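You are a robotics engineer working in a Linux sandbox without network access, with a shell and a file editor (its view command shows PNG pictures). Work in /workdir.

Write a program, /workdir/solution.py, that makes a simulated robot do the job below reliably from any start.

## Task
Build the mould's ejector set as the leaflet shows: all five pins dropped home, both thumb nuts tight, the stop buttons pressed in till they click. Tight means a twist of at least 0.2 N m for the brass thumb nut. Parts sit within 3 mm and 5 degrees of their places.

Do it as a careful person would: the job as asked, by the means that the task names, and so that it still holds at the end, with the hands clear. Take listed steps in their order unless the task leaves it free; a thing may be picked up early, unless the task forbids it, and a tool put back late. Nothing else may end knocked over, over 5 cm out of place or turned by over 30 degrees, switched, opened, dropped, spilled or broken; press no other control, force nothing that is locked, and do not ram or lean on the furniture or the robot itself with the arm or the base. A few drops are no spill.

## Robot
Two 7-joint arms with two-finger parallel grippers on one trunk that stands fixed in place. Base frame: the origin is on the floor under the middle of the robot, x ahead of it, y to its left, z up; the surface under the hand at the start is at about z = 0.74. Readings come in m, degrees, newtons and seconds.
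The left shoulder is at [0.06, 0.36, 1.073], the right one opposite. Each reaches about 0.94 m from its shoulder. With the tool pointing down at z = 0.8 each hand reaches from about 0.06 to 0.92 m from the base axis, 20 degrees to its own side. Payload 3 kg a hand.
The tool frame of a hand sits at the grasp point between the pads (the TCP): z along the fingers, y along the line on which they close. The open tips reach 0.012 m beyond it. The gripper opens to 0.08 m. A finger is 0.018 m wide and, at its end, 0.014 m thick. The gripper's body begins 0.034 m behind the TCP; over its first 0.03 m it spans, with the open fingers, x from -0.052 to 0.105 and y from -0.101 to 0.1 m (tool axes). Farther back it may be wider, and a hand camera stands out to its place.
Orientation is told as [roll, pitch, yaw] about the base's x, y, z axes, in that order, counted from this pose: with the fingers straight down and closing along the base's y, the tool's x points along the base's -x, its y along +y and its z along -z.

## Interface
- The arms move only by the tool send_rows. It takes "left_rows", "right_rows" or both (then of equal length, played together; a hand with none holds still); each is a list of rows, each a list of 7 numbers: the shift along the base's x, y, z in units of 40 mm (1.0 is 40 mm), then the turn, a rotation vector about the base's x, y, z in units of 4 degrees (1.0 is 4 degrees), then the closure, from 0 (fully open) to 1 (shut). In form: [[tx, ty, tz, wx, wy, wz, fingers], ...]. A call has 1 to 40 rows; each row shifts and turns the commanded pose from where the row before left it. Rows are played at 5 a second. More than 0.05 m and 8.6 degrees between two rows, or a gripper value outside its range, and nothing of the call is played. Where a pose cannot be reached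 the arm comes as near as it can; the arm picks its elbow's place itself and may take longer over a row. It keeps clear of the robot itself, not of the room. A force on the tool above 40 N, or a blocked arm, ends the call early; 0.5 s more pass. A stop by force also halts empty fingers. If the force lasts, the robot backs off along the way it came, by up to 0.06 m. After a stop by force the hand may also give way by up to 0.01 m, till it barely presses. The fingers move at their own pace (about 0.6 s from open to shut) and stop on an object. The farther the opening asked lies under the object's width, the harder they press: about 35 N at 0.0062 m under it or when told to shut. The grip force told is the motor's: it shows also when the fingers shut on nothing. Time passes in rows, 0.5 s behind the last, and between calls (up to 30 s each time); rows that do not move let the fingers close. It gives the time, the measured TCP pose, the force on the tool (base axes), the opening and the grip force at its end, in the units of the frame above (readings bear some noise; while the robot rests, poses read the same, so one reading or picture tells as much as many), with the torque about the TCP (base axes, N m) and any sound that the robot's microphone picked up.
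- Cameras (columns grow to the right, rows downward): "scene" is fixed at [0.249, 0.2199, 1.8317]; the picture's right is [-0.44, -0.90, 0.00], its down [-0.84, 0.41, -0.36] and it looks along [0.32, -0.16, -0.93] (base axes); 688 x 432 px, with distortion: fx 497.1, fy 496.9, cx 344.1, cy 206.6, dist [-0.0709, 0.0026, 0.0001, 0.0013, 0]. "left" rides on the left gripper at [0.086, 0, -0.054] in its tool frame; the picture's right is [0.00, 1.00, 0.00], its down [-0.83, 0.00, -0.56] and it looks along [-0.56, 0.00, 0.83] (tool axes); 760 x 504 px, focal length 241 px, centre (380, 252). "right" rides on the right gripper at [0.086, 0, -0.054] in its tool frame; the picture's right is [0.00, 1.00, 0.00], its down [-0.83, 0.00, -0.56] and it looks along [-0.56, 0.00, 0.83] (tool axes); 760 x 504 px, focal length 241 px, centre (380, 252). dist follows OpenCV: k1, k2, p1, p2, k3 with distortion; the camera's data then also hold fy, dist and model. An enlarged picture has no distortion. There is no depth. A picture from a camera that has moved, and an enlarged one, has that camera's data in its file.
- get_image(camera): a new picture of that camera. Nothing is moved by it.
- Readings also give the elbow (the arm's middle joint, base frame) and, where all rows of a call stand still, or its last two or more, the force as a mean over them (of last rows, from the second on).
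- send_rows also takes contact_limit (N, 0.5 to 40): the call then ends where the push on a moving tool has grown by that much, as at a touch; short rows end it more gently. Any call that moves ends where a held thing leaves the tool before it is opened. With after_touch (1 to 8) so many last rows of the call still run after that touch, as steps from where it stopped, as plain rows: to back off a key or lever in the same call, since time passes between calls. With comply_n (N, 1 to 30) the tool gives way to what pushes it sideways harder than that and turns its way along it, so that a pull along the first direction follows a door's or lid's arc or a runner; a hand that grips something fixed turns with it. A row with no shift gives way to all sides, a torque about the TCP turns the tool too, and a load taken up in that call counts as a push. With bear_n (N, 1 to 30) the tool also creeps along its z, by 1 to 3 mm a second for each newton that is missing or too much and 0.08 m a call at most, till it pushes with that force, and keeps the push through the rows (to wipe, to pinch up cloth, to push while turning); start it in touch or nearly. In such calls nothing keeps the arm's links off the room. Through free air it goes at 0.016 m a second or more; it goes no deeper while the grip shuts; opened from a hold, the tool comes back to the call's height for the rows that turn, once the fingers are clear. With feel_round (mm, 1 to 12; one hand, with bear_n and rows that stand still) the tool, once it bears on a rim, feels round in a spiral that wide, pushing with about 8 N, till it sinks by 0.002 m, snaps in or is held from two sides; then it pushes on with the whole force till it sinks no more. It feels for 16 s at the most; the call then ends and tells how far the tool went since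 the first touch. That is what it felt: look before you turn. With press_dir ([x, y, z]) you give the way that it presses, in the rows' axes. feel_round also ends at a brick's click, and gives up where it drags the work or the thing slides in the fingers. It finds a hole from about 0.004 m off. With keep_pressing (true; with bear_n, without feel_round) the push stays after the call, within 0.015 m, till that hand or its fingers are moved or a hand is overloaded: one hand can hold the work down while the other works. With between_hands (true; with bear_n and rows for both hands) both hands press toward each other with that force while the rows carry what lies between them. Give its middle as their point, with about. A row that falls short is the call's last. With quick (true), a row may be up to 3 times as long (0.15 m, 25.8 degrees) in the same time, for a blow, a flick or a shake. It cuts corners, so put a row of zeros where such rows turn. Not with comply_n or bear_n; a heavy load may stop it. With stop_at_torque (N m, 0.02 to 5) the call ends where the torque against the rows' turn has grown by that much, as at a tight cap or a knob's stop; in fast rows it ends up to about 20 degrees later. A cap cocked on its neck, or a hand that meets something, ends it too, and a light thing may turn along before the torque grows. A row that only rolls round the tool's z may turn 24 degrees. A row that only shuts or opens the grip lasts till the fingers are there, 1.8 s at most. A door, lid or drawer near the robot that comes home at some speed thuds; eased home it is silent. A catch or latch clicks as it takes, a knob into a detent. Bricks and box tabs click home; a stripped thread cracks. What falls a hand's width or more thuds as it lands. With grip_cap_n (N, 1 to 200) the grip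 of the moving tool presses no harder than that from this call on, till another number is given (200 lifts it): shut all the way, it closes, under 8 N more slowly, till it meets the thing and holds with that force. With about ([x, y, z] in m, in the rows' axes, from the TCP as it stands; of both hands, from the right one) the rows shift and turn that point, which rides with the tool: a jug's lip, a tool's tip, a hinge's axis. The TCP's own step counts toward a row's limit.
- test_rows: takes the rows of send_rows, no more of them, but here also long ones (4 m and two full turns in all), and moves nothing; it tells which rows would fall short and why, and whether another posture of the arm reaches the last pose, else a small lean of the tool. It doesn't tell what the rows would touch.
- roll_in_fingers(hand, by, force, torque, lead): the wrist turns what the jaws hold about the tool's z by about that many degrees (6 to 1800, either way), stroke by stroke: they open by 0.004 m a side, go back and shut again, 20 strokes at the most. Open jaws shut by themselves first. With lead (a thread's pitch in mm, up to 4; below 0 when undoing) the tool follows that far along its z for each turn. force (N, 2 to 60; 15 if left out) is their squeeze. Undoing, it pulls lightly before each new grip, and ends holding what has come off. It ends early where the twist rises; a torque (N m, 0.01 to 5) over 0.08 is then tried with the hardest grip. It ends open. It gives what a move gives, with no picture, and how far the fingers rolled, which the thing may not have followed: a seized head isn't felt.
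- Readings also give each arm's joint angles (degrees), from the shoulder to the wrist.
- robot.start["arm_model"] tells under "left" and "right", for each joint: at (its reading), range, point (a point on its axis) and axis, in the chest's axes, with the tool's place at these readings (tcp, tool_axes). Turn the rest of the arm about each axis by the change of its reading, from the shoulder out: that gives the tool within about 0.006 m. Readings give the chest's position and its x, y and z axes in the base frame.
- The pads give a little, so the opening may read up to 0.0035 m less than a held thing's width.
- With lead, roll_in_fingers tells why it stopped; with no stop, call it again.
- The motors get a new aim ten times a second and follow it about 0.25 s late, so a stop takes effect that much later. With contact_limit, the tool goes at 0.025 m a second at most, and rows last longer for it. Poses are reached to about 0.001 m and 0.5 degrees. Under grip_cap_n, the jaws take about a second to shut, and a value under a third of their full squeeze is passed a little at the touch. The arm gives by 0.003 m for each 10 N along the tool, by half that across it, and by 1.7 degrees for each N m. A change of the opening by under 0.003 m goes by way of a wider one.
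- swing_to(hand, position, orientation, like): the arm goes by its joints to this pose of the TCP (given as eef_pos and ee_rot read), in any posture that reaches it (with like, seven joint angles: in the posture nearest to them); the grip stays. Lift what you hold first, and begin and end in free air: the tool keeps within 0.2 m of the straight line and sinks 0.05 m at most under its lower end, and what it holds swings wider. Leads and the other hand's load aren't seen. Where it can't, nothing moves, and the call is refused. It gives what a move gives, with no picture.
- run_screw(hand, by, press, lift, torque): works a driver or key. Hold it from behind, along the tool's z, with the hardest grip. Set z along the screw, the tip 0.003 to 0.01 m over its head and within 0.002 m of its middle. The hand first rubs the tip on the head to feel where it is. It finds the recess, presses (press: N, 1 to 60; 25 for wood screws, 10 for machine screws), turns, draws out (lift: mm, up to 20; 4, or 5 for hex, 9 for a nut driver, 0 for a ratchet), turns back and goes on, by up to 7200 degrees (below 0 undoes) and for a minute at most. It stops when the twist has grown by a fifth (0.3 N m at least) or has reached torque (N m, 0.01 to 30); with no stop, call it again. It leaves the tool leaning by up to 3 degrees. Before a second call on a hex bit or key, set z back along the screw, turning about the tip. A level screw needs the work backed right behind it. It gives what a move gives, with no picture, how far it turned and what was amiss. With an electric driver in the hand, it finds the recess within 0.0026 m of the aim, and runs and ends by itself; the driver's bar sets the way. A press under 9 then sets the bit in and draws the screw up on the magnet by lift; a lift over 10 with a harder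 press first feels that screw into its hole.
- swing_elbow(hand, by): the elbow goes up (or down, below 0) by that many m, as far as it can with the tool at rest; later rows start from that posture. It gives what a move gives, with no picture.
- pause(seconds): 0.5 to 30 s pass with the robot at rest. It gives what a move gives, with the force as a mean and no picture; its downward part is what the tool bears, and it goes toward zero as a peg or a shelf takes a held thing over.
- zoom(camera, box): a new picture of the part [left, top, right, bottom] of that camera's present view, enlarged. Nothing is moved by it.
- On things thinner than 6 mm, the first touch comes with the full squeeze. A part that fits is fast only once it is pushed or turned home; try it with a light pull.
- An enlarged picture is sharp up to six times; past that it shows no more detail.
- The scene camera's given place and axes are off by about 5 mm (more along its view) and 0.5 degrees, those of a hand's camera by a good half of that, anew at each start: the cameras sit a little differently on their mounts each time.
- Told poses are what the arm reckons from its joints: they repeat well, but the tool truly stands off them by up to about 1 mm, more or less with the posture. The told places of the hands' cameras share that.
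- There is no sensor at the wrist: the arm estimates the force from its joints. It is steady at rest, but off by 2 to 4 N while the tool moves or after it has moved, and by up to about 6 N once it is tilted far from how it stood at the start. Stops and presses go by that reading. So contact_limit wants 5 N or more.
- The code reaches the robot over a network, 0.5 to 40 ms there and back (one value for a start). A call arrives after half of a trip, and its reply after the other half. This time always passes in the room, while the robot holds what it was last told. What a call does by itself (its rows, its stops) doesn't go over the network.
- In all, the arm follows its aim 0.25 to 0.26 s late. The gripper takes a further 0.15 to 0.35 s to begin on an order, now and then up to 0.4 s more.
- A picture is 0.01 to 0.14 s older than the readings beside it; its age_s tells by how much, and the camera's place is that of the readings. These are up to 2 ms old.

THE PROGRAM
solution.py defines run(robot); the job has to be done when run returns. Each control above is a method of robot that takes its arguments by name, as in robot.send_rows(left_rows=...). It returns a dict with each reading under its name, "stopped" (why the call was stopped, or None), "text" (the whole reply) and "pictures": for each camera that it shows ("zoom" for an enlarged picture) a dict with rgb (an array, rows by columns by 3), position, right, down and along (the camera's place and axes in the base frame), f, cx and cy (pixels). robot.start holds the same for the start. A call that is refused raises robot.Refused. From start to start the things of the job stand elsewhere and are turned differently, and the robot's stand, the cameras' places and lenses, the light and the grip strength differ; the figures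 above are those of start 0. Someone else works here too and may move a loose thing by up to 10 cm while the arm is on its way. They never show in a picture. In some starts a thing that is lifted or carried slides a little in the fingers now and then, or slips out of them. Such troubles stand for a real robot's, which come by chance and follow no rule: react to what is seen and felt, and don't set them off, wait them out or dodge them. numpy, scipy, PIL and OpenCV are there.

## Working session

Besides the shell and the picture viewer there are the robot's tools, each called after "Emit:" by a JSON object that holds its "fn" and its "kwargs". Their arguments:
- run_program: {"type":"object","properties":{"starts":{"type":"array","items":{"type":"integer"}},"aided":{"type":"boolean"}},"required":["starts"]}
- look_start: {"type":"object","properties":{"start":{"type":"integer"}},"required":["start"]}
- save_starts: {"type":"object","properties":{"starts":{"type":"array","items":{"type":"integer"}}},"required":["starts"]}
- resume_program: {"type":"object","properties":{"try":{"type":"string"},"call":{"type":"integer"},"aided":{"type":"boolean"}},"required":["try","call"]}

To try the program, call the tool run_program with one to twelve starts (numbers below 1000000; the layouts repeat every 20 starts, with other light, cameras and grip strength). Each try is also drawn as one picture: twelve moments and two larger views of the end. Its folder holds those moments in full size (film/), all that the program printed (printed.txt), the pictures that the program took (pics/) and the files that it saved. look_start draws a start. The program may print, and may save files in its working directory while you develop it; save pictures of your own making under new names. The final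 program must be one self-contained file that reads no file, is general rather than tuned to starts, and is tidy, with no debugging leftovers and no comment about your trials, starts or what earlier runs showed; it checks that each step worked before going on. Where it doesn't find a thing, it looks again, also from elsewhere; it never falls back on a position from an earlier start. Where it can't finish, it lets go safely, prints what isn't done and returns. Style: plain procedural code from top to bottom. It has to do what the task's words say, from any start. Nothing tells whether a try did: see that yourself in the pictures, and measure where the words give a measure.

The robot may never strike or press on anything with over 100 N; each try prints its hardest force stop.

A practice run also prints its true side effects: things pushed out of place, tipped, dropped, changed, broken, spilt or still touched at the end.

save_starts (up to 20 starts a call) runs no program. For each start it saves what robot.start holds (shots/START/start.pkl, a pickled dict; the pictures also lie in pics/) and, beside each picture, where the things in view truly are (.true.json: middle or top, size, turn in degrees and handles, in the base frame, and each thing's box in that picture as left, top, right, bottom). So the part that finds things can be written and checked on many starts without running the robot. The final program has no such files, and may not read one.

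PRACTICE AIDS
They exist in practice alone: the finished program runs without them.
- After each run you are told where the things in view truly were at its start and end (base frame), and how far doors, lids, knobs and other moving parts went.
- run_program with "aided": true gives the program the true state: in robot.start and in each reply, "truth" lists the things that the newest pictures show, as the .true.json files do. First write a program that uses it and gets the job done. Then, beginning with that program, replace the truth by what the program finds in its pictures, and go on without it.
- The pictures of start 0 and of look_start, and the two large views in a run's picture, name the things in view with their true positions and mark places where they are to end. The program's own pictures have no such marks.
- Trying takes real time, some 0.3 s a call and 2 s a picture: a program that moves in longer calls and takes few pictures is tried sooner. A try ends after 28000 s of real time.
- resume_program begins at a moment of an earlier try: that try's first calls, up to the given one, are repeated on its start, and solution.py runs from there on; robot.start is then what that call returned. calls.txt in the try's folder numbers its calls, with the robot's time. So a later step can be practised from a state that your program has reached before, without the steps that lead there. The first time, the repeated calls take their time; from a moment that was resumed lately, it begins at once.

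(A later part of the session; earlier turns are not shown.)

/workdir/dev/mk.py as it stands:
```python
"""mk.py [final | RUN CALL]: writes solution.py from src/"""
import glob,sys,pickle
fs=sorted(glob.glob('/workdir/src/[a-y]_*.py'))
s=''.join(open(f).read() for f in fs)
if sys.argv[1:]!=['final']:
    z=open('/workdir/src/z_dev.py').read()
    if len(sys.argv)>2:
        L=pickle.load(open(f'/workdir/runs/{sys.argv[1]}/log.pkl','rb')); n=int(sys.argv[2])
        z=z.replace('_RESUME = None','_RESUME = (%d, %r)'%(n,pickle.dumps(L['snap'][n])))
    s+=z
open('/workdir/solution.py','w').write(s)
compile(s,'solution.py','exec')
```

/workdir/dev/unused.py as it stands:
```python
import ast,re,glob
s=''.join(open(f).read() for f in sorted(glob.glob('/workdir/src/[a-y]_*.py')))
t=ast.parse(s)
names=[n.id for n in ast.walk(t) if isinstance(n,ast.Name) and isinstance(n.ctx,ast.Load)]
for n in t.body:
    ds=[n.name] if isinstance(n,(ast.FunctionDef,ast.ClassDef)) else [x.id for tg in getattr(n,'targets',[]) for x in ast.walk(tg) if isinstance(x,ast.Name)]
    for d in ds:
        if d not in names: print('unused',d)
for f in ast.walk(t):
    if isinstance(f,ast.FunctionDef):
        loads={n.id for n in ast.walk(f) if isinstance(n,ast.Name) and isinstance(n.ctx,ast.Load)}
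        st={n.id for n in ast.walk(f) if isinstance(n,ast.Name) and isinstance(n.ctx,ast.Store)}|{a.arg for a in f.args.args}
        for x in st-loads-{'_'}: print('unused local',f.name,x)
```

Emit:
{"fn": "run_program", "kwargs": {"starts": [121,129,68], "aided": true}}

```text
start 121: the program ran to its end; ended at 192 s after 112 calls; force stops 0; side effects: none; picture: runs/050_start121/film.png
truly, at the start (base frame, m): mould core plate middle [0.461, 0.079, 0.803], turned -51.0 degrees; ejector pin middle [0.647, -0.101, 0.79], turned -92.0 degrees; ejector pin middle [0.646, -0.151, 0.79], turned -92.0 degrees; ejector pin middle [0.644, -0.201, 0.79], turned -92.0 degrees; ejector pin middle [0.643, -0.251, 0.79], turned -92.0 degrees; bronze sprue pin middle [0.597, -0.115, 0.79], turned -92.0 degrees; die spring middle [0.664, 0.014, 0.755], turned -91.0 degrees; spacer rail middle [0.703, 0.476, 0.771], turned -140.0 degrees; die spring middle [0.612, 0.119, 0.755], turned 115.0 degrees; spacer rail middle [0.499, 0.392, 0.771], turned 17.0 degrees; red retainer plate middle [0.679, 0.264, 0.757], turned -96.0 degrees; green back plate middle [0.381, 0.321, 0.746], turned -91.0 degrees; brass thumb nut middle [0.504, -0.251, 0.747], turned 149.0 degrees; black stop button middle [0.595, -0.18, 0.78], turned -92.0 degrees; brass thumb nut middle [0.383, -0.097, 0.747], turned -160.0 degrees; black stop button middle [0.593, -0.235, 0.78], turned -92.0 degrees
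truly, at the end (base frame, m): mould core plate middle [0.461, 0.079, 0.803], turned -51.0 degrees; ejector pin middle [0.647, -0.101, 0.79], turned -92.0 degrees; ejector pin middle [0.646, -0.151, 0.79], turned -92.0 degrees; ejector pin middle [0.644, -0.201, 0.79], turned -92.0 degrees; ejector pin middle [0.643, -0.251, 0.79], turned -92.0 degrees; bronze sprue pin middle [0.597, -0.115, 0.79], turned -92.0 degrees; die spring middle [0.664, 0.014, 0.755], turned -91.0 degrees; spacer rail middle [0.703, 0.476, 0.771], turned -140.0 degrees; die spring middle [0.612, 0.119, 0.755], turned 115.0 degrees; spacer rail middle [0.499, 0.392, 0.771], turned 17.0 degrees; red retainer plate middle [0.679, 0.264, 0.757], turned -96.0 degrees; green back plate middle [0.381, 0.321, 0.746], turned -91.0 degrees; brass thumb nut middle [0.504, -0.251, 0.747], turned 149.0 degrees; black stop button middle [0.595, -0.18, 0.78], turned -92.0 degrees; brass thumb nut middle [0.383, -0.097, 0.747], turned -160.0 degrees; black stop button middle [0.593, -0.235, 0.78], turned -92.0 degrees
#19 cal left None views 4 [ 1.41 -1.89  1.56 -0.35  0.35 -0.01]
#29 cal left 0 views 5 [ 2.35 -0.61  1.35 -0.01  0.04  0.14]
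#39 cal left 1 views 5 [ 2.55 -1.4   1.28 -0.2  -0.01  0.1 ]
#47 cal left 2 views 4 [ 1.74  0.75  2.03  0.56  0.46 -0.67]
#57 cal left 3 views 5 [ 1.67 -0.92  1.38 -0.11  0.19  0.11]
#67 cal right None views 4 [-1.15  0.14 -1.42  0.19  0.06 -0.22]
#77 cal right 0 views 5 [-2.11  0.07 -1.96  0.16  0.25 -0.27]
#90 cal right 1 views 6 [-2.69 -1.75 -1.81 -0.28 -0.09  0.59]
#100 cal right 2 views 5 [-1.75 -0.25 -1.54  0.15  0.18 -0.31]
#110 cal right 3 views 5 [-0.37 -1.64 -2.08 -0.17 -0.22  0.09]
#112 calls 112 cpu 22 built 0

start 129: the program ran to its end; ended at 182 s after 109 calls; force stops 0; side effects: none; picture: runs/050_start129/film.png
truly, at the start (base frame, m): mould core plate middle [0.299, -0.041, 0.803], turned -95.0 degrees; ejector pin middle [0.563, -0.198, 0.79], turned -101.0 degrees; ejector pin middle [0.554, -0.247, 0.79], turned -101.0 degrees; ejector pin middle [0.544, -0.297, 0.79], turned -101.0 degrees; ejector pin middle [0.534, -0.346, 0.79], turned -101.0 degrees; bronze sprue pin middle [0.511, -0.203, 0.79], turned -101.0 degrees; die spring middle [0.547, -0.445, 0.755], turned -134.0 degrees; spacer rail middle [0.531, 0.338, 0.771], turned 51.0 degrees; die spring middle [0.458, -0.055, 0.755], turned 125.0 degrees; spacer rail middle [0.491, 0.503, 0.771], turned 167.0 degrees; red retainer plate middle [0.488, 0.156, 0.757], turned -140.0 degrees; green back plate middle [0.338, 0.272, 0.746], turned 73.0 degrees; brass thumb nut middle [0.544, 0.025, 0.747], turned 4.0 degrees; black stop button middle [0.499, -0.267, 0.78], turned -101.0 degrees; brass thumb nut middle [0.385, -0.211, 0.747], turned 15.0 degrees; black stop button middle [0.488, -0.321, 0.78], turned -101.0 degrees
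truly, at the end (base frame, m): mould core plate middle [0.299, -0.041, 0.803], turned -95.0 degrees; ejector pin middle [0.563, -0.198, 0.79], turned -101.0 degrees; ejector pin middle [0.554, -0.247, 0.79], turned -101.0 degrees; ejector pin middle [0.544, -0.297, 0.79], turned -101.0 degrees; ejector pin middle [0.534, -0.346, 0.79], turned -101.0 degrees; bronze sprue pin middle [0.511, -0.203, 0.79], turned -101.0 degrees; die spring middle [0.547, -0.445, 0.755], turned -134.0 degrees; spacer rail middle [0.531, 0.338, 0.771], turned 51.0 degrees; die spring middle [0.458, -0.055, 0.755], turned 125.0 degrees; spacer rail middle [0.491, 0.503, 0.771], turned 167.0 degrees; red retainer plate middle [0.488, 0.156, 0.757], turned -140.0 degrees; green back plate middle [0.338, 0.272, 0.746], turned 73.0 degrees; brass thumb nut middle [0.544, 0.025, 0.747], turned 4.0 degrees; black stop button middle [0.499, -0.267, 0.78], turned -101.0 degrees; brass thumb nut middle [0.385, -0.211, 0.747], turned 15.0 degrees; black stop button middle [0.488, -0.321, 0.78], turned -101.0 degrees
#19 cal left None views 4 [-0.99 -1.63  0.96  0.06  0.21  0.  ]
#29 cal left 0 views 5 [ 0.06 -1.36  1.01  0.08 -0.02 -0.07]
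#39 cal left 1 views 5 [-0.04 -1.43  0.86  0.11  0.07 -0.06]
#49 cal left 2 views 5 [-0.32 -1.08  1.01  0.18  0.13 -0.  ]
#59 cal left 3 views 5 [-1.02 -1.92  1.24  0.05  0.21  0.14]
#69 cal right None views 4 [-1.65  0.47 -0.91 -0.08 -0.05 -0.  ]
#79 cal right 0 views 5 [-1.33 -0.91 -1.18 -0.57 -0.12  0.1 ]
#89 cal right 1 views 5 [-1.27 -0.37 -0.49 -0.35 -0.22  0.24]
#99 cal right 2 views 5 [ 0.19  2.28 -0.72  0.13 -0.47  0.26]
#107 cal right 3 views 4 [-0.81 -1.92 -0.96 -0.62 -0.33  0.53]
#109 calls 109 cpu 20 built 0

start 68: the program ran to its end; ended at 187 s after 113 calls; force stops 0; side effects: none; picture: runs/050_start68/film.png
truly, at the start (base frame, m): mould core plate middle [0.63, 0.035, 0.803], turned -100.0 degrees; ejector pin middle [0.615, -0.162, 0.79], turned -83.0 degrees; ejector pin middle [0.621, -0.212, 0.79], turned -83.0 degrees; ejector pin middle [0.627, -0.262, 0.79], turned -83.0 degrees; ejector pin middle [0.634, -0.311, 0.79], turned -83.0 degrees; bronze sprue pin middle [0.567, -0.184, 0.79], turned -83.0 degrees; die spring middle [0.465, -0.328, 0.755], turned 69.0 degrees; spacer rail middle [0.649, 0.299, 0.771], turned -62.0 degrees; die spring middle [0.471, -0.124, 0.755], turned 157.0 degrees; spacer rail middle [0.515, 0.469, 0.771], turned 179.0 degrees; red retainer plate middle [0.449, 0.198, 0.757], turned 52.0 degrees; green back plate middle [0.489, 0.358, 0.746], turned 162.0 degrees; brass thumb nut middle [0.39, 0.006, 0.747], turned -116.0 degrees; black stop button middle [0.575, -0.248, 0.78], turned -83.0 degrees; brass thumb nut middle [0.696, -0.212, 0.747], turned -160.0 degrees; black stop button middle [0.582, -0.303, 0.78], turned -83.0 degrees
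truly, at the end (base frame, m): mould core plate middle [0.63, 0.035, 0.803], turned -100.0 degrees; ejector pin middle [0.615, -0.162, 0.79], turned -83.0 degrees; ejector pin middle [0.621, -0.212, 0.79], turned -83.0 degrees; ejector pin middle [0.627, -0.262, 0.79], turned -83.0 degrees; ejector pin middle [0.634, -0.311, 0.79], turned -83.0 degrees; bronze sprue pin middle [0.567, -0.184, 0.79], turned -83.0 degrees; die spring middle [0.465, -0.328, 0.755], turned 69.0 degrees; spacer rail middle [0.649, 0.299, 0.771], turned -62.0 degrees; die spring middle [0.471, -0.124, 0.755], turned 157.0 degrees; spacer rail middle [0.515, 0.469, 0.771], turned 179.0 degrees; red retainer plate middle [0.449, 0.198, 0.757], turned 52.0 degrees; green back plate middle [0.489, 0.358, 0.746], turned 162.0 degrees; brass thumb nut middle [0.39, 0.006, 0.747], turned -116.0 degrees; black stop button middle [0.575, -0.248, 0.78], turned -83.0 degrees; brass thumb nut middle [0.696, -0.212, 0.747], turned -160.0 degrees; black stop button middle [0.582, -0.303, 0.78], turned -83.0 degrees
#19 cal left None views 4 [ 1.45  2.42 -6.97  0.06  0.26  0.2 ]
#32 cal left 0 views 6 [ 1.21  3.22 -6.72  0.32  0.41  0.08]
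#42 cal left 1 views 5 [ 2.18  1.42 -7.03 -0.2   0.08  0.3 ]
#53 cal left 2 views 5 [ 1.98  2.94 -6.79  0.21  0.3  -0.15]
#64 cal left 3 views 5 [ 2.54  2.02 -6.85  0.12  0.55 -0.64]
#73 cal right None views 4 [-1.71  3.18 -3.06  0.24 -0.11  0.05]
#83 cal right 0 views 5 [-1.93  2.41 -3.39  0.05 -0.12  0.17]
#93 cal right 1 views 5 [-2.2   3.7  -3.43  0.43  0.01  0.04]
#103 cal right 2 views 5 [-1.73  2.64 -3.13  0.1  -0.17  0.16]
#111 cal right 3 views 4 [-0.67  0.05 -3.13 -0.42 -0.57  0.66]
#113 calls 113 cpu 20 built 0
```

```bash
cd /workdir && python3 dev/mk.py final && python3 dev/unused.py; grep -n '.\{121,\}' solution.py; wc -l solution.py; md5sum solution.py; cp solution.py dev/final_051.py; rm -rf src_v8; cp -r src src_v8
```

```text
unused run
1939 solution.py
0b0bae393878d34ed38277159cf19392  solution.py
```

Emit:
{"fn": "run_program", "kwargs": {"starts": [131,132,133,134,135,136,137,138,139,140,141,142]}}

```text
start 131: the program ran to its end; ended at 701 s after 467 calls; force stops 0; side effects: none; picture: runs/051_start131/film.png
truly, at the start (base frame, m): mould core plate middle [0.612, -0.031, 0.803], turned -171.0 degrees; ejector pin middle [0.572, -0.235, 0.79], turned -90.0 degrees; ejector pin middle [0.572, -0.285, 0.79], turned -90.0 degrees; ejector pin middle [0.573, -0.335, 0.79], turned -90.0 degrees; ejector pin middle [0.573, -0.385, 0.79], turned -90.0 degrees; bronze sprue pin middle [0.522, -0.25, 0.79], turned -90.0 degrees; die spring middle [0.41, 0.044, 0.755], turned 102.0 degrees; spacer rail middle [0.472, 0.448, 0.771], turned 61.0 degrees; die spring middle [0.792, -0.3, 0.755], turned -91.0 degrees; spacer rail middle [0.702, 0.189, 0.771], turned 97.0 degrees; red retainer plate middle [0.455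, 0.207, 0.757], turned 6.0 degrees; green back plate middle [0.525, 0.312, 0.746], turned -11.0 degrees; brass thumb nut middle [0.47, 0.117, 0.747], turned 64.0 degrees; black stop button middle [0.523, -0.315, 0.78], turned -90.0 degrees; brass thumb nut middle [0.441, -0.128, 0.747], turned 57.0 degrees; black stop button middle [0.523, -0.37, 0.78], turned -90.0 degrees
truly, at the end (base frame, m): mould core plate middle [0.613, -0.031, 0.803], turned -171.0 degrees; ejector pin middle [0.576, -0.054, 0.811], turned -167.0 degrees; ejector pin middle [0.655, -0.04, 0.811], turned -36.0 degrees; die spring middle [0.683, -0.019, 0.828], turned 101.0 degrees; spacer rail middle [0.603, 0.023, 0.844], turned 9.0 degrees; die spring middle [0.544, -0.041, 0.828], turned -93.0 degrees; spacer rail middle [0.621, -0.085, 0.844], turned -171.0 degrees; red retainer plate middle [0.613, -0.031, 0.86], turned 9.0 degrees; green back plate middle [0.613, -0.031, 0.861], turned 9.0 degrees; brass thumb nut middle [0.64, -0.026, 0.874], turned 37.0 degrees; black stop button middle [0.688, -0.035, 0.867], turned 29.0 degrees; brass thumb nut middle [0.586, -0.035, 0.874], turned 25.0 degrees; black stop button middle [0.538, -0.026, 0.867], turned -91.0 degrees; pin block middle [0.549, -0.31, 0.76], turned -90.0 degrees

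start 132: the program ran to its end; ended at 740 s after 508 calls; force stops 0; side effects: none; picture: runs/051_start132/film.png
truly, at the start (base frame, m): mould core plate middle [0.498, -0.055, 0.803], turned -177.0 degrees; ejector pin middle [0.608, -0.234, 0.79], turned -122.0 degrees; ejector pin middle [0.582, -0.276, 0.79], turned -122.0 degrees; ejector pin middle [0.555, -0.319, 0.79], turned -122.0 degrees; ejector pin middle [0.529, -0.361, 0.79], turned -122.0 degrees; bronze sprue pin middle [0.558, -0.22, 0.79], turned -122.0 degrees; die spring middle [0.753, -0.105, 0.755], turned 122.0 degrees; spacer rail middle [0.712, 0.325, 0.771], turned 96.0 degrees; die spring middle [0.765, 0.059, 0.755], turned -144.0 degrees; spacer rail middle [0.502, 0.203, 0.771], turned 59.0 degrees; red retainer plate middle [0.689, 0.191, 0.757], turned 2.0 degrees; green back plate middle [0.502, 0.423, 0.746], turned 162.0 degrees; brass thumb nut middle [0.637, -0.443, 0.747], turned -63.0 degrees; black stop button middle [0.523, -0.276, 0.78], turned -122.0 degrees; brass thumb nut middle [0.693, -0.037, 0.747], turned -121.0 degrees; black stop button middle [0.495, -0.322, 0.78], turned -122.0 degrees
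truly, at the end (base frame, m): mould core plate middle [0.498, -0.056, 0.803], turned -177.0 degrees; ejector pin middle [0.459, -0.075, 0.811], turned -71.0 degrees; ejector pin middle [0.457, -0.041, 0.811], turned -42.0 degrees; ejector pin middle [0.537, -0.037, 0.811], turned -176.0 degrees; bronze sprue pin middle [0.498, -0.056, 0.811], turned -157.0 degrees; die spring middle [0.428, -0.06, 0.828], turned 121.0 degrees; spacer rail middle [0.501, -0.11, 0.844], turned -177.0 degrees; die spring middle [0.568, -0.052, 0.828], turned -142.0 degrees; spacer rail middle [0.494, -0.001, 0.844], turned 3.0 degrees; red retainer plate middle [0.498, -0.056, 0.86], turned 3.0 degrees; green back plate middle [0.498, -0.056, 0.861], turned -177.0 degrees; brass thumb nut middle [0.471, -0.058, 0.874], turned -90.0 degrees; black stop button middle [0.424, -0.044, 0.867], turned -167.0 degrees; brass thumb nut middle [0.525, -0.054, 0.874], turned -154.0 degrees; black stop button middle [0.572, -0.068, 0.867], turned -116.0 degrees; pin block middle [0.548, -0.285, 0.76], turned -122.0 degrees
Trying again: the spring is not where it was

start 133: the program ran to its end; ended at 714 s after 475 calls; force stops 0; side effects: none; picture: runs/051_start133/film.png
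truly, at the start (base frame, m): mould core plate middle [0.549, -0.022, 0.803], turned -95.0 degrees; ejector pin middle [0.469, -0.19, 0.79], turned -60.0 degrees; ejector pin middle [0.493, -0.234, 0.79], turned -60.0 degrees; ejector pin middle [0.518, -0.277, 0.79], turned -60.0 degrees; ejector pin middle [0.543, -0.321, 0.79], turned -60.0 degrees; bronze sprue pin middle [0.433, -0.228, 0.79], turned -60.0 degrees; die spring middle [0.426, 0.015, 0.755], turned 129.0 degrees; spacer rail middle [0.326, 0.35, 0.771], turned -42.0 degrees; die spring middle [0.286, -0.229, 0.755], turned 101.0 degrees; spacer rail middle [0.631, 0.313, 0.771], turned 125.0 degrees; red retainer plate middle [0.464, 0.134, 0.757], turned 0.0 degrees; green back plate middle [0.378, 0.229, 0.746], turned -7.0 degrees; brass thumb nut middle [0.626, -0.317, 0.747], turned -51.0 degrees; black stop button middle [0.465, -0.285, 0.78], turned -60.0 degrees; brass thumb nut middle [0.286, -0.037, 0.747], turned 108.0 degrees; black stop button middle [0.492, -0.332, 0.78], turned -60.0 degrees
truly, at the end (base frame, m): mould core plate middle [0.549, -0.022, 0.803], turned -95.0 degrees; ejector pin middle [0.529, -0.061, 0.811], turned -59.0 degrees; ejector pin middle [0.536, 0.018, 0.811], turned 70.0 degrees; die spring middle [0.544, -0.092, 0.828], turned 133.0 degrees; spacer rail middle [0.494, -0.017, 0.844], turned -95.0 degrees; spacer rail middle [0.604, -0.027, 0.844], turned 85.0 degrees; red retainer plate middle [0.549, -0.023, 0.86], turned 85.0 degrees; green back plate middle [0.549, -0.022, 0.861], turned -95.0 degrees; brass thumb nut middle [0.552, 0.004, 0.874], turned -57.0 degrees; black stop button middle [0.526, -0.094, 0.867], turned -45.0 degrees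; brass thumb nut middle [0.547, -0.049, 0.874], turned 75.0 degrees; black stop button middle [0.572, 0.049, 0.867], turned -65.0 degrees; pin block middle [0.485, -0.267, 0.76], turned -60.0 degrees
Trying again: the spring is not where it was
Trying again: the pin is not where it was

start 134: the program ran to its end; ended at 724 s after 482 calls; force stops 0; side effects: none; picture: runs/051_start134/film.png
truly, at the start (base frame, m): mould core plate middle [0.524, -0.011, 0.803], turned 174.0 degrees; ejector pin middle [0.535, -0.183, 0.79], turned -80.0 degrees; ejector pin middle [0.544, -0.232, 0.79], turned -80.0 degrees; ejector pin middle [0.553, -0.281, 0.79], turned -80.0 degrees; ejector pin middle [0.562, -0.33, 0.79], turned -80.0 degrees; bronze sprue pin middle [0.488, -0.206, 0.79], turned -80.0 degrees; die spring middle [0.406, 0.139, 0.755], turned -172.0 degrees; die spring middle [0.319, -0.148, 0.755], turned -37.0 degrees; spacer rail middle [0.632, 0.492, 0.771], turned -144.0 degrees; red retainer plate middle [0.561, 0.268, 0.757], turned -61.0 degrees; green back plate middle [0.413, 0.295, 0.746], turned -119.0 degrees; brass thumb nut middle [0.319, -0.332, 0.747], turned 174.0 degrees; black stop button middle [0.5, -0.27, 0.78], turned -80.0 degrees; brass thumb nut middle [0.389, 0.097, 0.747], turned 78.0 degrees; black stop button middle [0.51, -0.324, 0.78], turned -80.0 degrees; pin block middle [0.525, -0.261, 0.76], turned -80.0 degrees
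truly, at the end (base frame, m): mould core plate middle [0.524, -0.011, 0.803], turned 174.0 degrees; ejector pin middle [0.487, 0.009, 0.811], turned -5.0 degrees; ejector pin middle [0.483, -0.025, 0.811], turned -3.0 degrees; bronze sprue pin middle [0.525, -0.012, 0.811], turned -131.0 degrees; die spring middle [0.594, -0.019, 0.828], turned -168.0 degrees; spacer rail middle [0.53, 0.043, 0.844], turned 174.0 degrees; die spring middle [0.455, -0.005, 0.828], turned -10.0 degrees; spacer rail middle [0.518, -0.066, 0.844], turned 174.0 degrees; red retainer plate middle [0.525, -0.012, 0.86], turned -6.0 degrees; green back plate middle [0.525, -0.012, 0.861], turned 174.0 degrees; brass thumb nut middle [0.552, -0.015, 0.874], turned 138.0 degrees; black stop button middle [0.454, 0.012, 0.867], turned 24.0 degrees; brass thumb nut middle [0.498, -0.009, 0.874], turned 46.0 degrees; black stop button middle [0.596, -0.036, 0.867], turned 24.0 degrees; pin block middle [0.525, -0.261, 0.76], turned -80.0 degrees
Trying again: the spring slipped out of the fingers

start 135: the program ran to its end; ended at 702 s after 471 calls; force stops 0; side effects: none; picture: runs/051_start135/film.png
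truly, at the start (base frame, m): mould core plate middle [0.436, 0.093, 0.803], turned 175.0 degrees; ejector pin middle [0.554, -0.081, 0.79], turned -80.0 degrees; ejector pin middle [0.562, -0.13, 0.79], turned -80.0 degrees; ejector pin middle [0.571, -0.179, 0.79], turned -80.0 degrees; ejector pin middle [0.58, -0.229, 0.79], turned -80.0 degrees; bronze sprue pin middle [0.507, -0.104, 0.79], turned -80.0 degrees; die spring middle [0.376, -0.15, 0.755], turned 171.0 degrees; spacer rail middle [0.431, 0.487, 0.771], turned 138.0 degrees; die spring middle [0.487, -0.31, 0.755], turned -179.0 degrees; spacer rail middle [0.64, 0.398, 0.771], turned -38.0 degrees; red retainer plate middle [0.433, 0.25, 0.757], turned 11.0 degrees; green back plate middle [0.399, 0.345, 0.746], turned 5.0 degrees; brass thumb nut middle [0.385, -0.015, 0.747], turned 63.0 degrees; black stop button middle [0.518, -0.168, 0.78], turned -80.0 degrees; brass thumb nut middle [0.555, -0.309, 0.747], turned 63.0 degrees; black stop button middle [0.528, -0.223, 0.78], turned -80.0 degrees
truly, at the end (base frame, m): mould core plate middle [0.436, 0.093, 0.803], turned 175.0 degrees; ejector pin middle [0.395, 0.08, 0.811], turned -86.0 degrees; ejector pin middle [0.398, 0.113, 0.811], turned -20.0 degrees; ejector pin middle [0.474, 0.072, 0.811], turned -80.0 degrees; ejector pin middle [0.477, 0.106, 0.811], turned -20.0 degrees; bronze sprue pin middle [0.436, 0.093, 0.811], turned -137.0 degrees; die spring middle [0.367, 0.1, 0.828], turned 175.0 degrees; spacer rail middle [0.44, 0.148, 0.844], turned 175.0 degrees; spacer rail middle [0.431, 0.039, 0.844], turned -5.0 degrees; red retainer plate middle [0.436, 0.093, 0.86], turned -5.0 degrees; green back plate middle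 [0.436, 0.093, 0.861], turned -5.0 degrees; brass thumb nut middle [0.463, 0.091, 0.874], turned 58.0 degrees; black stop button middle [0.365, 0.116, 0.867], turned -145.0 degrees; brass thumb nut middle [0.409, 0.095, 0.874], turned 31.0 degrees; black stop button middle [0.507, 0.07, 0.867], turned -75.0 degrees

start 136: the program ran to its end; ended at 747 s after 466 calls; force stops 0; side effects: none; picture: runs/051_start136/film.png
truly, at the start (base frame, m): mould core plate middle [0.527, 0.086, 0.803], turned -98.0 degrees; ejector pin middle [0.654, -0.084, 0.79], turned -87.0 degrees; ejector pin middle [0.657, -0.134, 0.79], turned -87.0 degrees; ejector pin middle [0.659, -0.184, 0.79], turned -87.0 degrees; ejector pin middle [0.662, -0.234, 0.79], turned -87.0 degrees; bronze sprue pin middle [0.605, -0.101, 0.79], turned -87.0 degrees; die spring middle [0.495, -0.078, 0.755], turned 112.0 degrees; spacer rail middle [0.45, 0.552, 0.771], turned 118.0 degrees; die spring middle [0.62, -0.342, 0.755], turned -50.0 degrees; spacer rail middle [0.848, 0.366, 0.771], turned -7.0 degrees; red retainer plate middle [0.509, 0.265, 0.757], turned 4.0 degrees; green back plate middle [0.593, 0.386, 0.746], turned -13.0 degrees; brass thumb nut middle [0.763, -0.01, 0.747], turned -46.0 degrees; black stop button middle [0.608, -0.166, 0.78], turned -87.0 degrees; brass thumb nut middle [0.458, -0.164, 0.747], turned 38.0 degrees; black stop button middle [0.611, -0.221, 0.78], turned -87.0 degrees
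truly, at the end (base frame, m): mould core plate middle [0.527, 0.086, 0.803], turned -98.0 degrees; ejector pin middle [0.538, 0.044, 0.811], turned -20.0 degrees; ejector pin middle [0.549, 0.123, 0.811], turned -76.0 degrees; ejector pin middle [0.505, 0.048, 0.811], turned -23.0 degrees; ejector pin middle [0.516, 0.128, 0.811], turned 40.0 degrees; bronze sprue pin middle [0.527, 0.086, 0.811], turned -20.0 degrees; die spring middle [0.537, 0.156, 0.828], turned 121.0 degrees; spacer rail middle [0.581, 0.079, 0.844], turned 82.0 degrees; die spring middle [0.518, 0.017, 0.828], turned -54.0 degrees; spacer rail middle [0.472, 0.093, 0.844], turned -98.0 degrees; red retainer plate middle [0.527, 0.086, 0.86], turned 82.0 degrees; green back plate middle [0.527, 0.086, 0.861], turned -98.0 degrees; brass thumb nut middle [0.531, 0.113, 0.874], turned -56.0 degrees; black stop button middle [0.501, 0.016, 0.867], turned -78.0 degrees; brass thumb nut middle [0.523, 0.059, 0.874], turned 2.0 degrees; black stop button middle [0.554, 0.156, 0.867], turned -88.0 degrees

start 137: the program ran to its end; ended at 690 s after 467 calls; force stops 0; side effects: none; picture: runs/051_start137/film.png
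truly, at the start (base frame, m): mould core plate middle [0.532, -0.053, 0.803], turned 180.0 degrees; ejector pin middle [0.619, -0.232, 0.79], turned -104.0 degrees; ejector pin middle [0.607, -0.28, 0.79], turned -104.0 degrees; ejector pin middle [0.595, -0.329, 0.79], turned -104.0 degrees; ejector pin middle [0.583, -0.377, 0.79], turned -104.0 degrees; bronze sprue pin middle [0.567, -0.234, 0.79], turned -104.0 degrees; die spring middle [0.577, -0.527, 0.755], turned 28.0 degrees; spacer rail middle [0.44, 0.362, 0.771], turned -113.0 degrees; die spring middle [0.779, -0.41, 0.755], turned 65.0 degrees; spacer rail middle [0.609, 0.163, 0.771], turned -170.0 degrees; red retainer plate middle [0.392, 0.19, 0.757], turned -52.0 degrees; green back plate middle [0.327, -0.015, 0.746], turned -93.0 degrees; brass thumb nut middle [0.469, -0.47, 0.747], turned -31.0 degrees; black stop button middle [0.551, -0.297, 0.78], turned -104.0 degrees; brass thumb nut middle [0.526, -0.51, 0.747], turned 66.0 degrees; black stop button middle [0.538, -0.351, 0.78], turned -104.0 degrees
truly, at the end (base frame, m): mould core plate middle [0.532, -0.053, 0.803], turned 180.0 degrees; ejector pin middle [0.572, -0.036, 0.811], turned -96.0 degrees; ejector pin middle [0.492, -0.07, 0.811], turned -165.0 degrees; bronze sprue pin middle [0.532, -0.053, 0.811], turned -151.0 degrees; spacer rail middle [0.531, -0.108, 0.844], turned 179.0 degrees; die spring middle [0.463, -0.053, 0.828], turned 63.0 degrees; spacer rail middle [0.533, 0.002, 0.844], turned -180.0 degrees; red retainer plate middle [0.533, -0.053, 0.86], turned 180.0 degrees; green back plate middle [0.533, -0.053, 0.861], turned 180.0 degrees; brass thumb nut middle [0.56, -0.053, 0.874], turned -69.0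 degrees; black stop button middle [0.606, -0.07, 0.867], turned -150.0 degrees; brass thumb nut middle [0.506, -0.053, 0.874], turned 26.0 degrees; black stop button middle [0.46, -0.036, 0.867], turned -100.0 degrees; pin block middle [0.578, -0.299, 0.76], turned -104.0 degrees

start 138: the program ran to its end; ended at 730 s after 479 calls; force stops 0; side effects: none; picture: runs/051_start138/film.png
truly, at the start (base frame, m): mould core plate middle [0.439, -0.081, 0.803], turned -10.0 degrees; ejector pin middle [0.514, -0.214, 0.79], turned -93.0 degrees; ejector pin middle [0.511, -0.264, 0.79], turned -93.0 degrees; ejector pin middle [0.509, -0.314, 0.79], turned -93.0 degrees; ejector pin middle [0.506, -0.364, 0.79], turned -93.0 degrees; bronze sprue pin middle [0.463, -0.227, 0.79], turned -93.0 degrees; die spring middle [0.65, -0.112, 0.755], turned -29.0 degrees; spacer rail middle [0.411, 0.05, 0.771], turned -1.0 degrees; die spring middle [0.353, -0.205, 0.755], turned 109.0 degrees; spacer rail middle [0.598, 0.068, 0.771], turned 159.0 degrees; red retainer plate middle [0.519, 0.199, 0.757], turned -5.0 degrees; green back plate middle [0.502, 0.399, 0.746], turned 33.0 degrees; brass thumb nut middle [0.744, -0.343, 0.747], turned -49.0 degrees; black stop button middle [0.46, -0.291, 0.78], turned -93.0 degrees; brass thumb nut middle [0.345, -0.3, 0.747], turned -22.0 degrees; black stop button middle [0.457, -0.346, 0.78], turned -93.0 degrees
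truly, at the end (base frame, m): mould core plate middle [0.439, -0.081, 0.803], turned -10.0 degrees; ejector pin middle [0.481, -0.071, 0.811], turned 170.0 degrees; ejector pin middle [0.402, -0.058, 0.811], turned -29.0 degrees; die spring middle [0.371, -0.069, 0.828], turned -37.0 degrees; spacer rail middle [0.43, -0.136, 0.844], turned -10.0 degrees; spacer rail middle [0.449, -0.027, 0.844], turned 170.0 degrees; red retainer plate middle [0.439, -0.081, 0.86], turned -9.0 degrees; green back plate middle [0.44, -0.082, 0.861], turned -10.0 degrees; brass thumb nut middle [0.413, -0.077, 0.874], turned -74.0 degrees; black stop button middle [0.37, -0.053, 0.867], turned 11.0 degrees; brass thumb nut middle [0.466, -0.086, 0.874], turned -52.0 degrees; black stop button middle [0.509, -0.11, 0.867], turned 11.0 degrees; pin block middle [0.486, -0.288, 0.76], turned -93.0 degrees

start 139: the program ran to its end; ended at 868 s after 580 calls; force stops 0; side effects: none; picture: runs/051_start139/film.png
truly, at the start (base frame, m): mould core plate middle [0.528, -0.016, 0.803], turned 134.0 degrees; ejector pin middle [0.683, -0.21, 0.79], turned -92.0 degrees; ejector pin middle [0.681, -0.26, 0.79], turned -92.0 degrees; ejector pin middle [0.679, -0.31, 0.79], turned -92.0 degrees; ejector pin middle [0.677, -0.36, 0.79], turned -92.0 degrees; bronze sprue pin middle [0.632, -0.223, 0.79], turned -92.0 degrees; die spring middle [0.694, 0.121, 0.755], turned -163.0 degrees; spacer rail middle [0.653, 0.47, 0.771], turned -165.0 degrees; die spring middle [0.578, -0.453, 0.755], turned -52.0 degrees; spacer rail middle [0.579, 0.381, 0.771], turned 168.0 degrees; red retainer plate middle [0.64, 0.193, 0.757], turned 8.0 degrees; green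 back plate middle [0.489, 0.298, 0.746], turned 170.0 degrees; brass thumb nut middle [0.549, -0.198, 0.747], turned -6.0 degrees; black stop button middle [0.63, -0.288, 0.78], turned -92.0 degrees; brass thumb nut middle [0.7, -0.075, 0.747], turned -126.0 degrees; black stop button middle [0.628, -0.343, 0.78], turned -92.0 degrees
truly, at the end (base frame, m): mould core plate middle [0.528, -0.016, 0.803], turned 134.0 degrees; ejector pin middle [0.489, 0.002, 0.811], turned -111.0 degrees; ejector pin middle [0.544, -0.056, 0.811], turned -90.0 degrees; bronze sprue pin middle [0.528, -0.016, 0.811], turned -122.0 degrees; die spring middle [0.578, -0.066, 0.828], turned -156.0 degrees; spacer rail middle [0.569, 0.022, 0.844], turned 134.0 degrees; die spring middle [0.48, 0.036, 0.828], turned -59.0 degrees; spacer rail middle [0.489, -0.053, 0.844], turned 134.0 degrees; red retainer plate middle [0.529, -0.016, 0.86], turned -47.0 degrees; green back plate middle [0.529, -0.016, 0.861], turned 133.0 degrees; brass thumb nut middle [0.51, 0.004, 0.874], turned -13.0 degrees; black stop button middle [0.491, 0.049, 0.867], turned 170.0 degrees; brass thumb nut middle [0.547, -0.035, 0.874], turned -127.0 degrees; black stop button middle [0.567, -0.08, 0.867], turned -92.0 degrees
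Trying again: the red slipped out of the fingers
Trying again: the red slipped out of the fingers
Trying again: the red is not where it was
Trying again: the nut is not where it was
Trying again: the nut slipped out of the fingers
Trying again: the rail slipped out of the fingers

start 140: the program ran to its end; ended at 763 s after 509 calls; force stops 0; side effects: none; picture: runs/051_start140/film.png
truly, at the start (base frame, m): mould core plate middle [0.511, 0.082, 0.803], turned 122.0 degrees; ejector pin middle [0.566, -0.092, 0.79], turned -81.0 degrees; ejector pin middle [0.573, -0.142, 0.79], turned -81.0 degrees; ejector pin middle [0.581, -0.191, 0.79], turned -81.0 degrees; ejector pin middle [0.588, -0.241, 0.79], turned -81.0 degrees; bronze sprue pin middle [0.518, -0.115, 0.79], turned -81.0 degrees; die spring middle [0.683, -0.048, 0.755], turned 60.0 degrees; spacer rail middle [0.503, 0.483, 0.771], turned -62.0 degrees; die spring middle [0.703, -0.101, 0.755], turned -18.0 degrees; spacer rail middle [0.715, 0.192, 0.771], turned -27.0 degrees; red retainer plate middle [0.498, 0.258, 0.757], turned -8.0 degrees; green back plate middle [0.682, 0.388, 0.746], turned 94.0 degrees; brass thumb nut middle [0.724, 0.082, 0.747], turned -55.0 degrees; black stop button middle [0.528, -0.179, 0.78], turned -81.0 degrees; brass thumb nut middle [0.666, -0.326, 0.747], turned -84.0 degrees; black stop button middle [0.536, -0.233, 0.78], turned -81.0 degrees
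truly, at the end (base frame, m): mould core plate middle [0.511, 0.082, 0.803], turned 122.0 degrees; ejector pin middle [0.504, 0.125, 0.811], turned 5.0 degrees; ejector pin middle [0.476, 0.107, 0.811], turned -48.0 degrees; ejector pin middle [0.518, 0.04, 0.811], turned -72.0 degrees; ejector pin middle [0.546, 0.057, 0.811], turned -133.0 degrees; bronze sprue pin middle [0.511, 0.082, 0.811], turned 13.0 degrees; die spring middle [0.549, 0.023, 0.828], turned 61.0 degrees; spacer rail middle [0.557, 0.111, 0.844], turned -58.0 degrees; die spring middle [0.474, 0.142, 0.828], turned -7.0 degrees; spacer rail middle [0.464, 0.053, 0.844], turned -58.0 degrees; red retainer plate middle [0.511, 0.082, 0.86], turned -58.0 degrees; green back plate middle [0.511, 0.082, 0.861], turned 122.0 degrees; brass thumb nut middle [0.526, 0.059, 0.874], turned -139.0 degrees; black stop button middle [0.487, 0.152, 0.867], turned -28.0 degrees; brass thumb nut middle [0.497, 0.105, 0.874], turned -98.0 degrees; black stop button middle [0.536, 0.011, 0.867], turned -78.0 degrees
Trying again: the nut slipped out of the fingers

start 141: the program ran to its end; ended at 612 s after 435 calls; force stops 0; side effects: none; picture: runs/051_start141/film.png
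truly, at the start (base frame, m): mould core plate middle [0.461, 0.079, 0.803], turned -51.0 degrees; ejector pin middle [0.647, -0.101, 0.79], turned -92.0 degrees; ejector pin middle [0.645, -0.151, 0.79], turned -92.0 degrees; ejector pin middle [0.644, -0.201, 0.79], turned -92.0 degrees; ejector pin middle [0.643, -0.251, 0.79], turned -92.0 degrees; bronze sprue pin middle [0.597, -0.115, 0.79], turned -92.0 degrees; die spring middle [0.664, 0.014, 0.755], turned -91.0 degrees; spacer rail middle [0.704, 0.476, 0.771], turned -140.0 degrees; die spring middle [0.612, 0.119, 0.755], turned 115.0 degrees; spacer rail middle [0.499, 0.392, 0.771], turned 17.0 degrees; red retainer plate middle [0.679, 0.264, 0.757], turned -96.0 degrees; green back plate middle [0.381, 0.321, 0.746], turned -91.0 degrees; brass thumb nut middle [0.504, -0.251, 0.747], turned 149.0 degrees; black stop button middle [0.595, -0.18, 0.78], turned -92.0 degrees; brass thumb nut middle [0.383, -0.097, 0.747], turned -160.0 degrees; black stop button middle [0.593, -0.235, 0.78], turned -92.0 degrees
truly, at the end (base frame, m): mould core plate middle [0.461, 0.079, 0.803], turned -51.0 degrees; ejector pin middle [0.5, 0.059, 0.811], turned -125.0 degrees; ejector pin middle [0.423, 0.099, 0.811], turned -152.0 degrees; ejector pin middle [0.473, 0.038, 0.811], turned -74.0 degrees; ejector pin middle [0.449, 0.121, 0.811], turned -98.0 degrees; bronze sprue pin middle [0.461, 0.079, 0.811], turned 22.0 degrees; die spring middle [0.504, 0.026, 0.828], turned -94.0 degrees; spacer rail middle [0.704, 0.476, 0.771], turned -140.0 degrees; die spring middle [0.417, 0.134, 0.828], turned 115.0 degrees; spacer rail middle [0.499, 0.392, 0.771], turned 17.0 degrees; red retainer plate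 middle [0.461, 0.079, 0.86], turned -51.0 degrees; green back plate middle [0.461, 0.079, 0.861], turned -51.0 degrees; brass thumb nut middle [0.478, 0.059, 0.874], turned 124.0 degrees; black stop button middle [0.595, -0.18, 0.78], turned -92.0 degrees; brass thumb nut middle [0.383, -0.097, 0.747], turned -160.0 degrees; black stop button middle [0.593, -0.235, 0.78], turned -92.0 degrees
Trying again: the nut slipped out of the fingers
Stopped: the nut does not come tight.
Not done: the nut at 27, 0 mm from the core plate's middle.
Not done: the nut at -27, 0 mm from the core plate's middle.
Not done: the button at 73, -16.5 mm from the core plate's middle.
Not done: the button at -73, 16.5 mm from the core plate's middle.
Not done: the rail at 0, 55 mm from the core plate's middle.
Not done: the rail at 0, -55 mm from the core plate's middle.

start 142: the program ran to its end; ended at 711 s after 473 calls; force stops 0; side effects: none; picture: runs/051_start142/film.png
truly, at the start (base frame, m): mould core plate middle [0.626, 0.027, 0.803], turned 4.0 degrees; ejector pin middle [0.698, -0.183, 0.79], turned -85.0 degrees; ejector pin middle [0.702, -0.233, 0.79], turned -85.0 degrees; ejector pin middle [0.706, -0.283, 0.79], turned -85.0 degrees; ejector pin middle [0.71, -0.332, 0.79], turned -85.0 degrees; bronze sprue pin middle [0.649, -0.202, 0.79], turned -85.0 degrees; die spring middle [0.527, -0.46, 0.755], turned 27.0 degrees; spacer rail middle [0.608, 0.485, 0.771], turned 42.0 degrees; die spring middle [0.516, -0.256, 0.755], turned -138.0 degrees; spacer rail middle [0.626, 0.267, 0.771], turned 128.0 degrees; red retainer plate middle [0.56, 0.157, 0.757], turned -2.0 degrees; green back plate middle [0.398, 0.211, 0.746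], turned -114.0 degrees; brass thumb nut middle [0.534, -0.108, 0.747], turned -173.0 degrees; black stop button middle [0.654, -0.267, 0.78], turned -85.0 degrees; brass thumb nut middle [0.434, -0.13, 0.747], turned 1.0 degrees; black stop button middle [0.659, -0.321, 0.78], turned -85.0 degrees
truly, at the end (base frame, m): mould core plate middle [0.626, 0.027, 0.803], turned 4.0 degrees; ejector pin middle [0.584, 0.04, 0.811], turned -10.0 degrees; ejector pin middle [0.587, 0.007, 0.811], turned 17.0 degrees; ejector pin middle [0.667, 0.012, 0.811], turned -101.0 degrees; bronze sprue pin middle [0.625, 0.026, 0.811], turned -128.0 degrees; spacer rail middle [0.629, -0.028, 0.844], turned 4.0 degrees; die spring middle [0.556, 0.022, 0.828], turned -130.0 degrees; spacer rail middle [0.622, 0.081, 0.844], turned -176.0 degrees; red retainer plate middle [0.625, 0.026, 0.86], turned 4.0 degrees; green back plate middle [0.625, 0.026, 0.861], turned -176.0 degrees; brass thumb nut middle [0.652, 0.028, 0.874], turned 156.0 degrees; black stop button middle [0.551, 0.038, 0.867], turned -127.0 degrees; brass thumb nut middle [0.598, 0.024, 0.874], turned -26.0 degrees; black stop button middle [0.699, 0.014, 0.867], turned -87.0 degrees
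```

```bash
cd /workdir; ls runs | tail -15; cat runs/051_start141/printed.txt; ls runs/051_start141 runs/051_start141/pics | head -80; wc -l src/*.py
```

```text
050_start121
050_start129
050_start68
051_start131
051_start132
051_start133
051_start134
051_start135
051_start136
051_start137
051_start138
051_start139
051_start140
051_start141
051_start142
Trying again: the nut slipped out of the fingers
Stopped: the nut does not come tight.
Not done: the nut at 27, 0 mm from the core plate's middle.
Not done: the nut at -27, 0 mm from the core plate's middle.
Not done: the button at 73, -16.5 mm from the core plate's middle.
Not done: the button at -73, 16.5 mm from the core plate's middle.
Not done: the rail at 0, 55 mm from the core plate's middle.
Not done: the rail at 0, -55 mm from the core plate's middle.
runs/051_start141:
calls.txt
film
film.png
pics
printed.txt
solution.py

runs/051_start141/pics:
000_left.json
000_left.png
000_right.json
000_right.png
000_scene.json
000_scene.png
003_left.json
003_left.png
006_left.json
006_left.png
010_right.json
010_right.png
012_right.json
012_right.png
016_zoom.json
016_zoom.png
019_zoom.json
019_zoom.png
021_zoom.json
021_zoom.png
024_zoom.json
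024_zoom.png
028_zoom.json
028_zoom.png
030_zoom.json
030_zoom.png
033_zoom.json
033_zoom.png
035_zoom.json
035_zoom.png
038_zoom.json
038_zoom.png
041_zoom.json
041_zoom.png
050_zoom.json
050_zoom.png
062_zoom.json
062_zoom.png
068_zoom.json
068_zoom.png
071_zoom.json
071_zoom.png
081_zoom.json
081_zoom.png
091_zoom.json
091_zoom.png
094_zoom.json
094_zoom.png
097_zoom.json
097_zoom.png
105_zoom.json
105_zoom.png
107_zoom.json
107_zoom.png
119_zoom.json
119_zoom.png
124_zoom.json
124_zoom.png
127_zoom.json
127_zoom.png
139_zoom.json
139_zoom.png
150_zoom.json
150_zoom.png
152_zoom.json
152_zoom.png
155_zoom.json
155_zoom.png
163_zoom.json
163_zoom.png
170_zoom.json
   180 src/a_head.py
   363 src/b_hand.py
   640 src/c_see.py
   756 src/d_work.py
   108 src/z_dev.py
  2047 total
```

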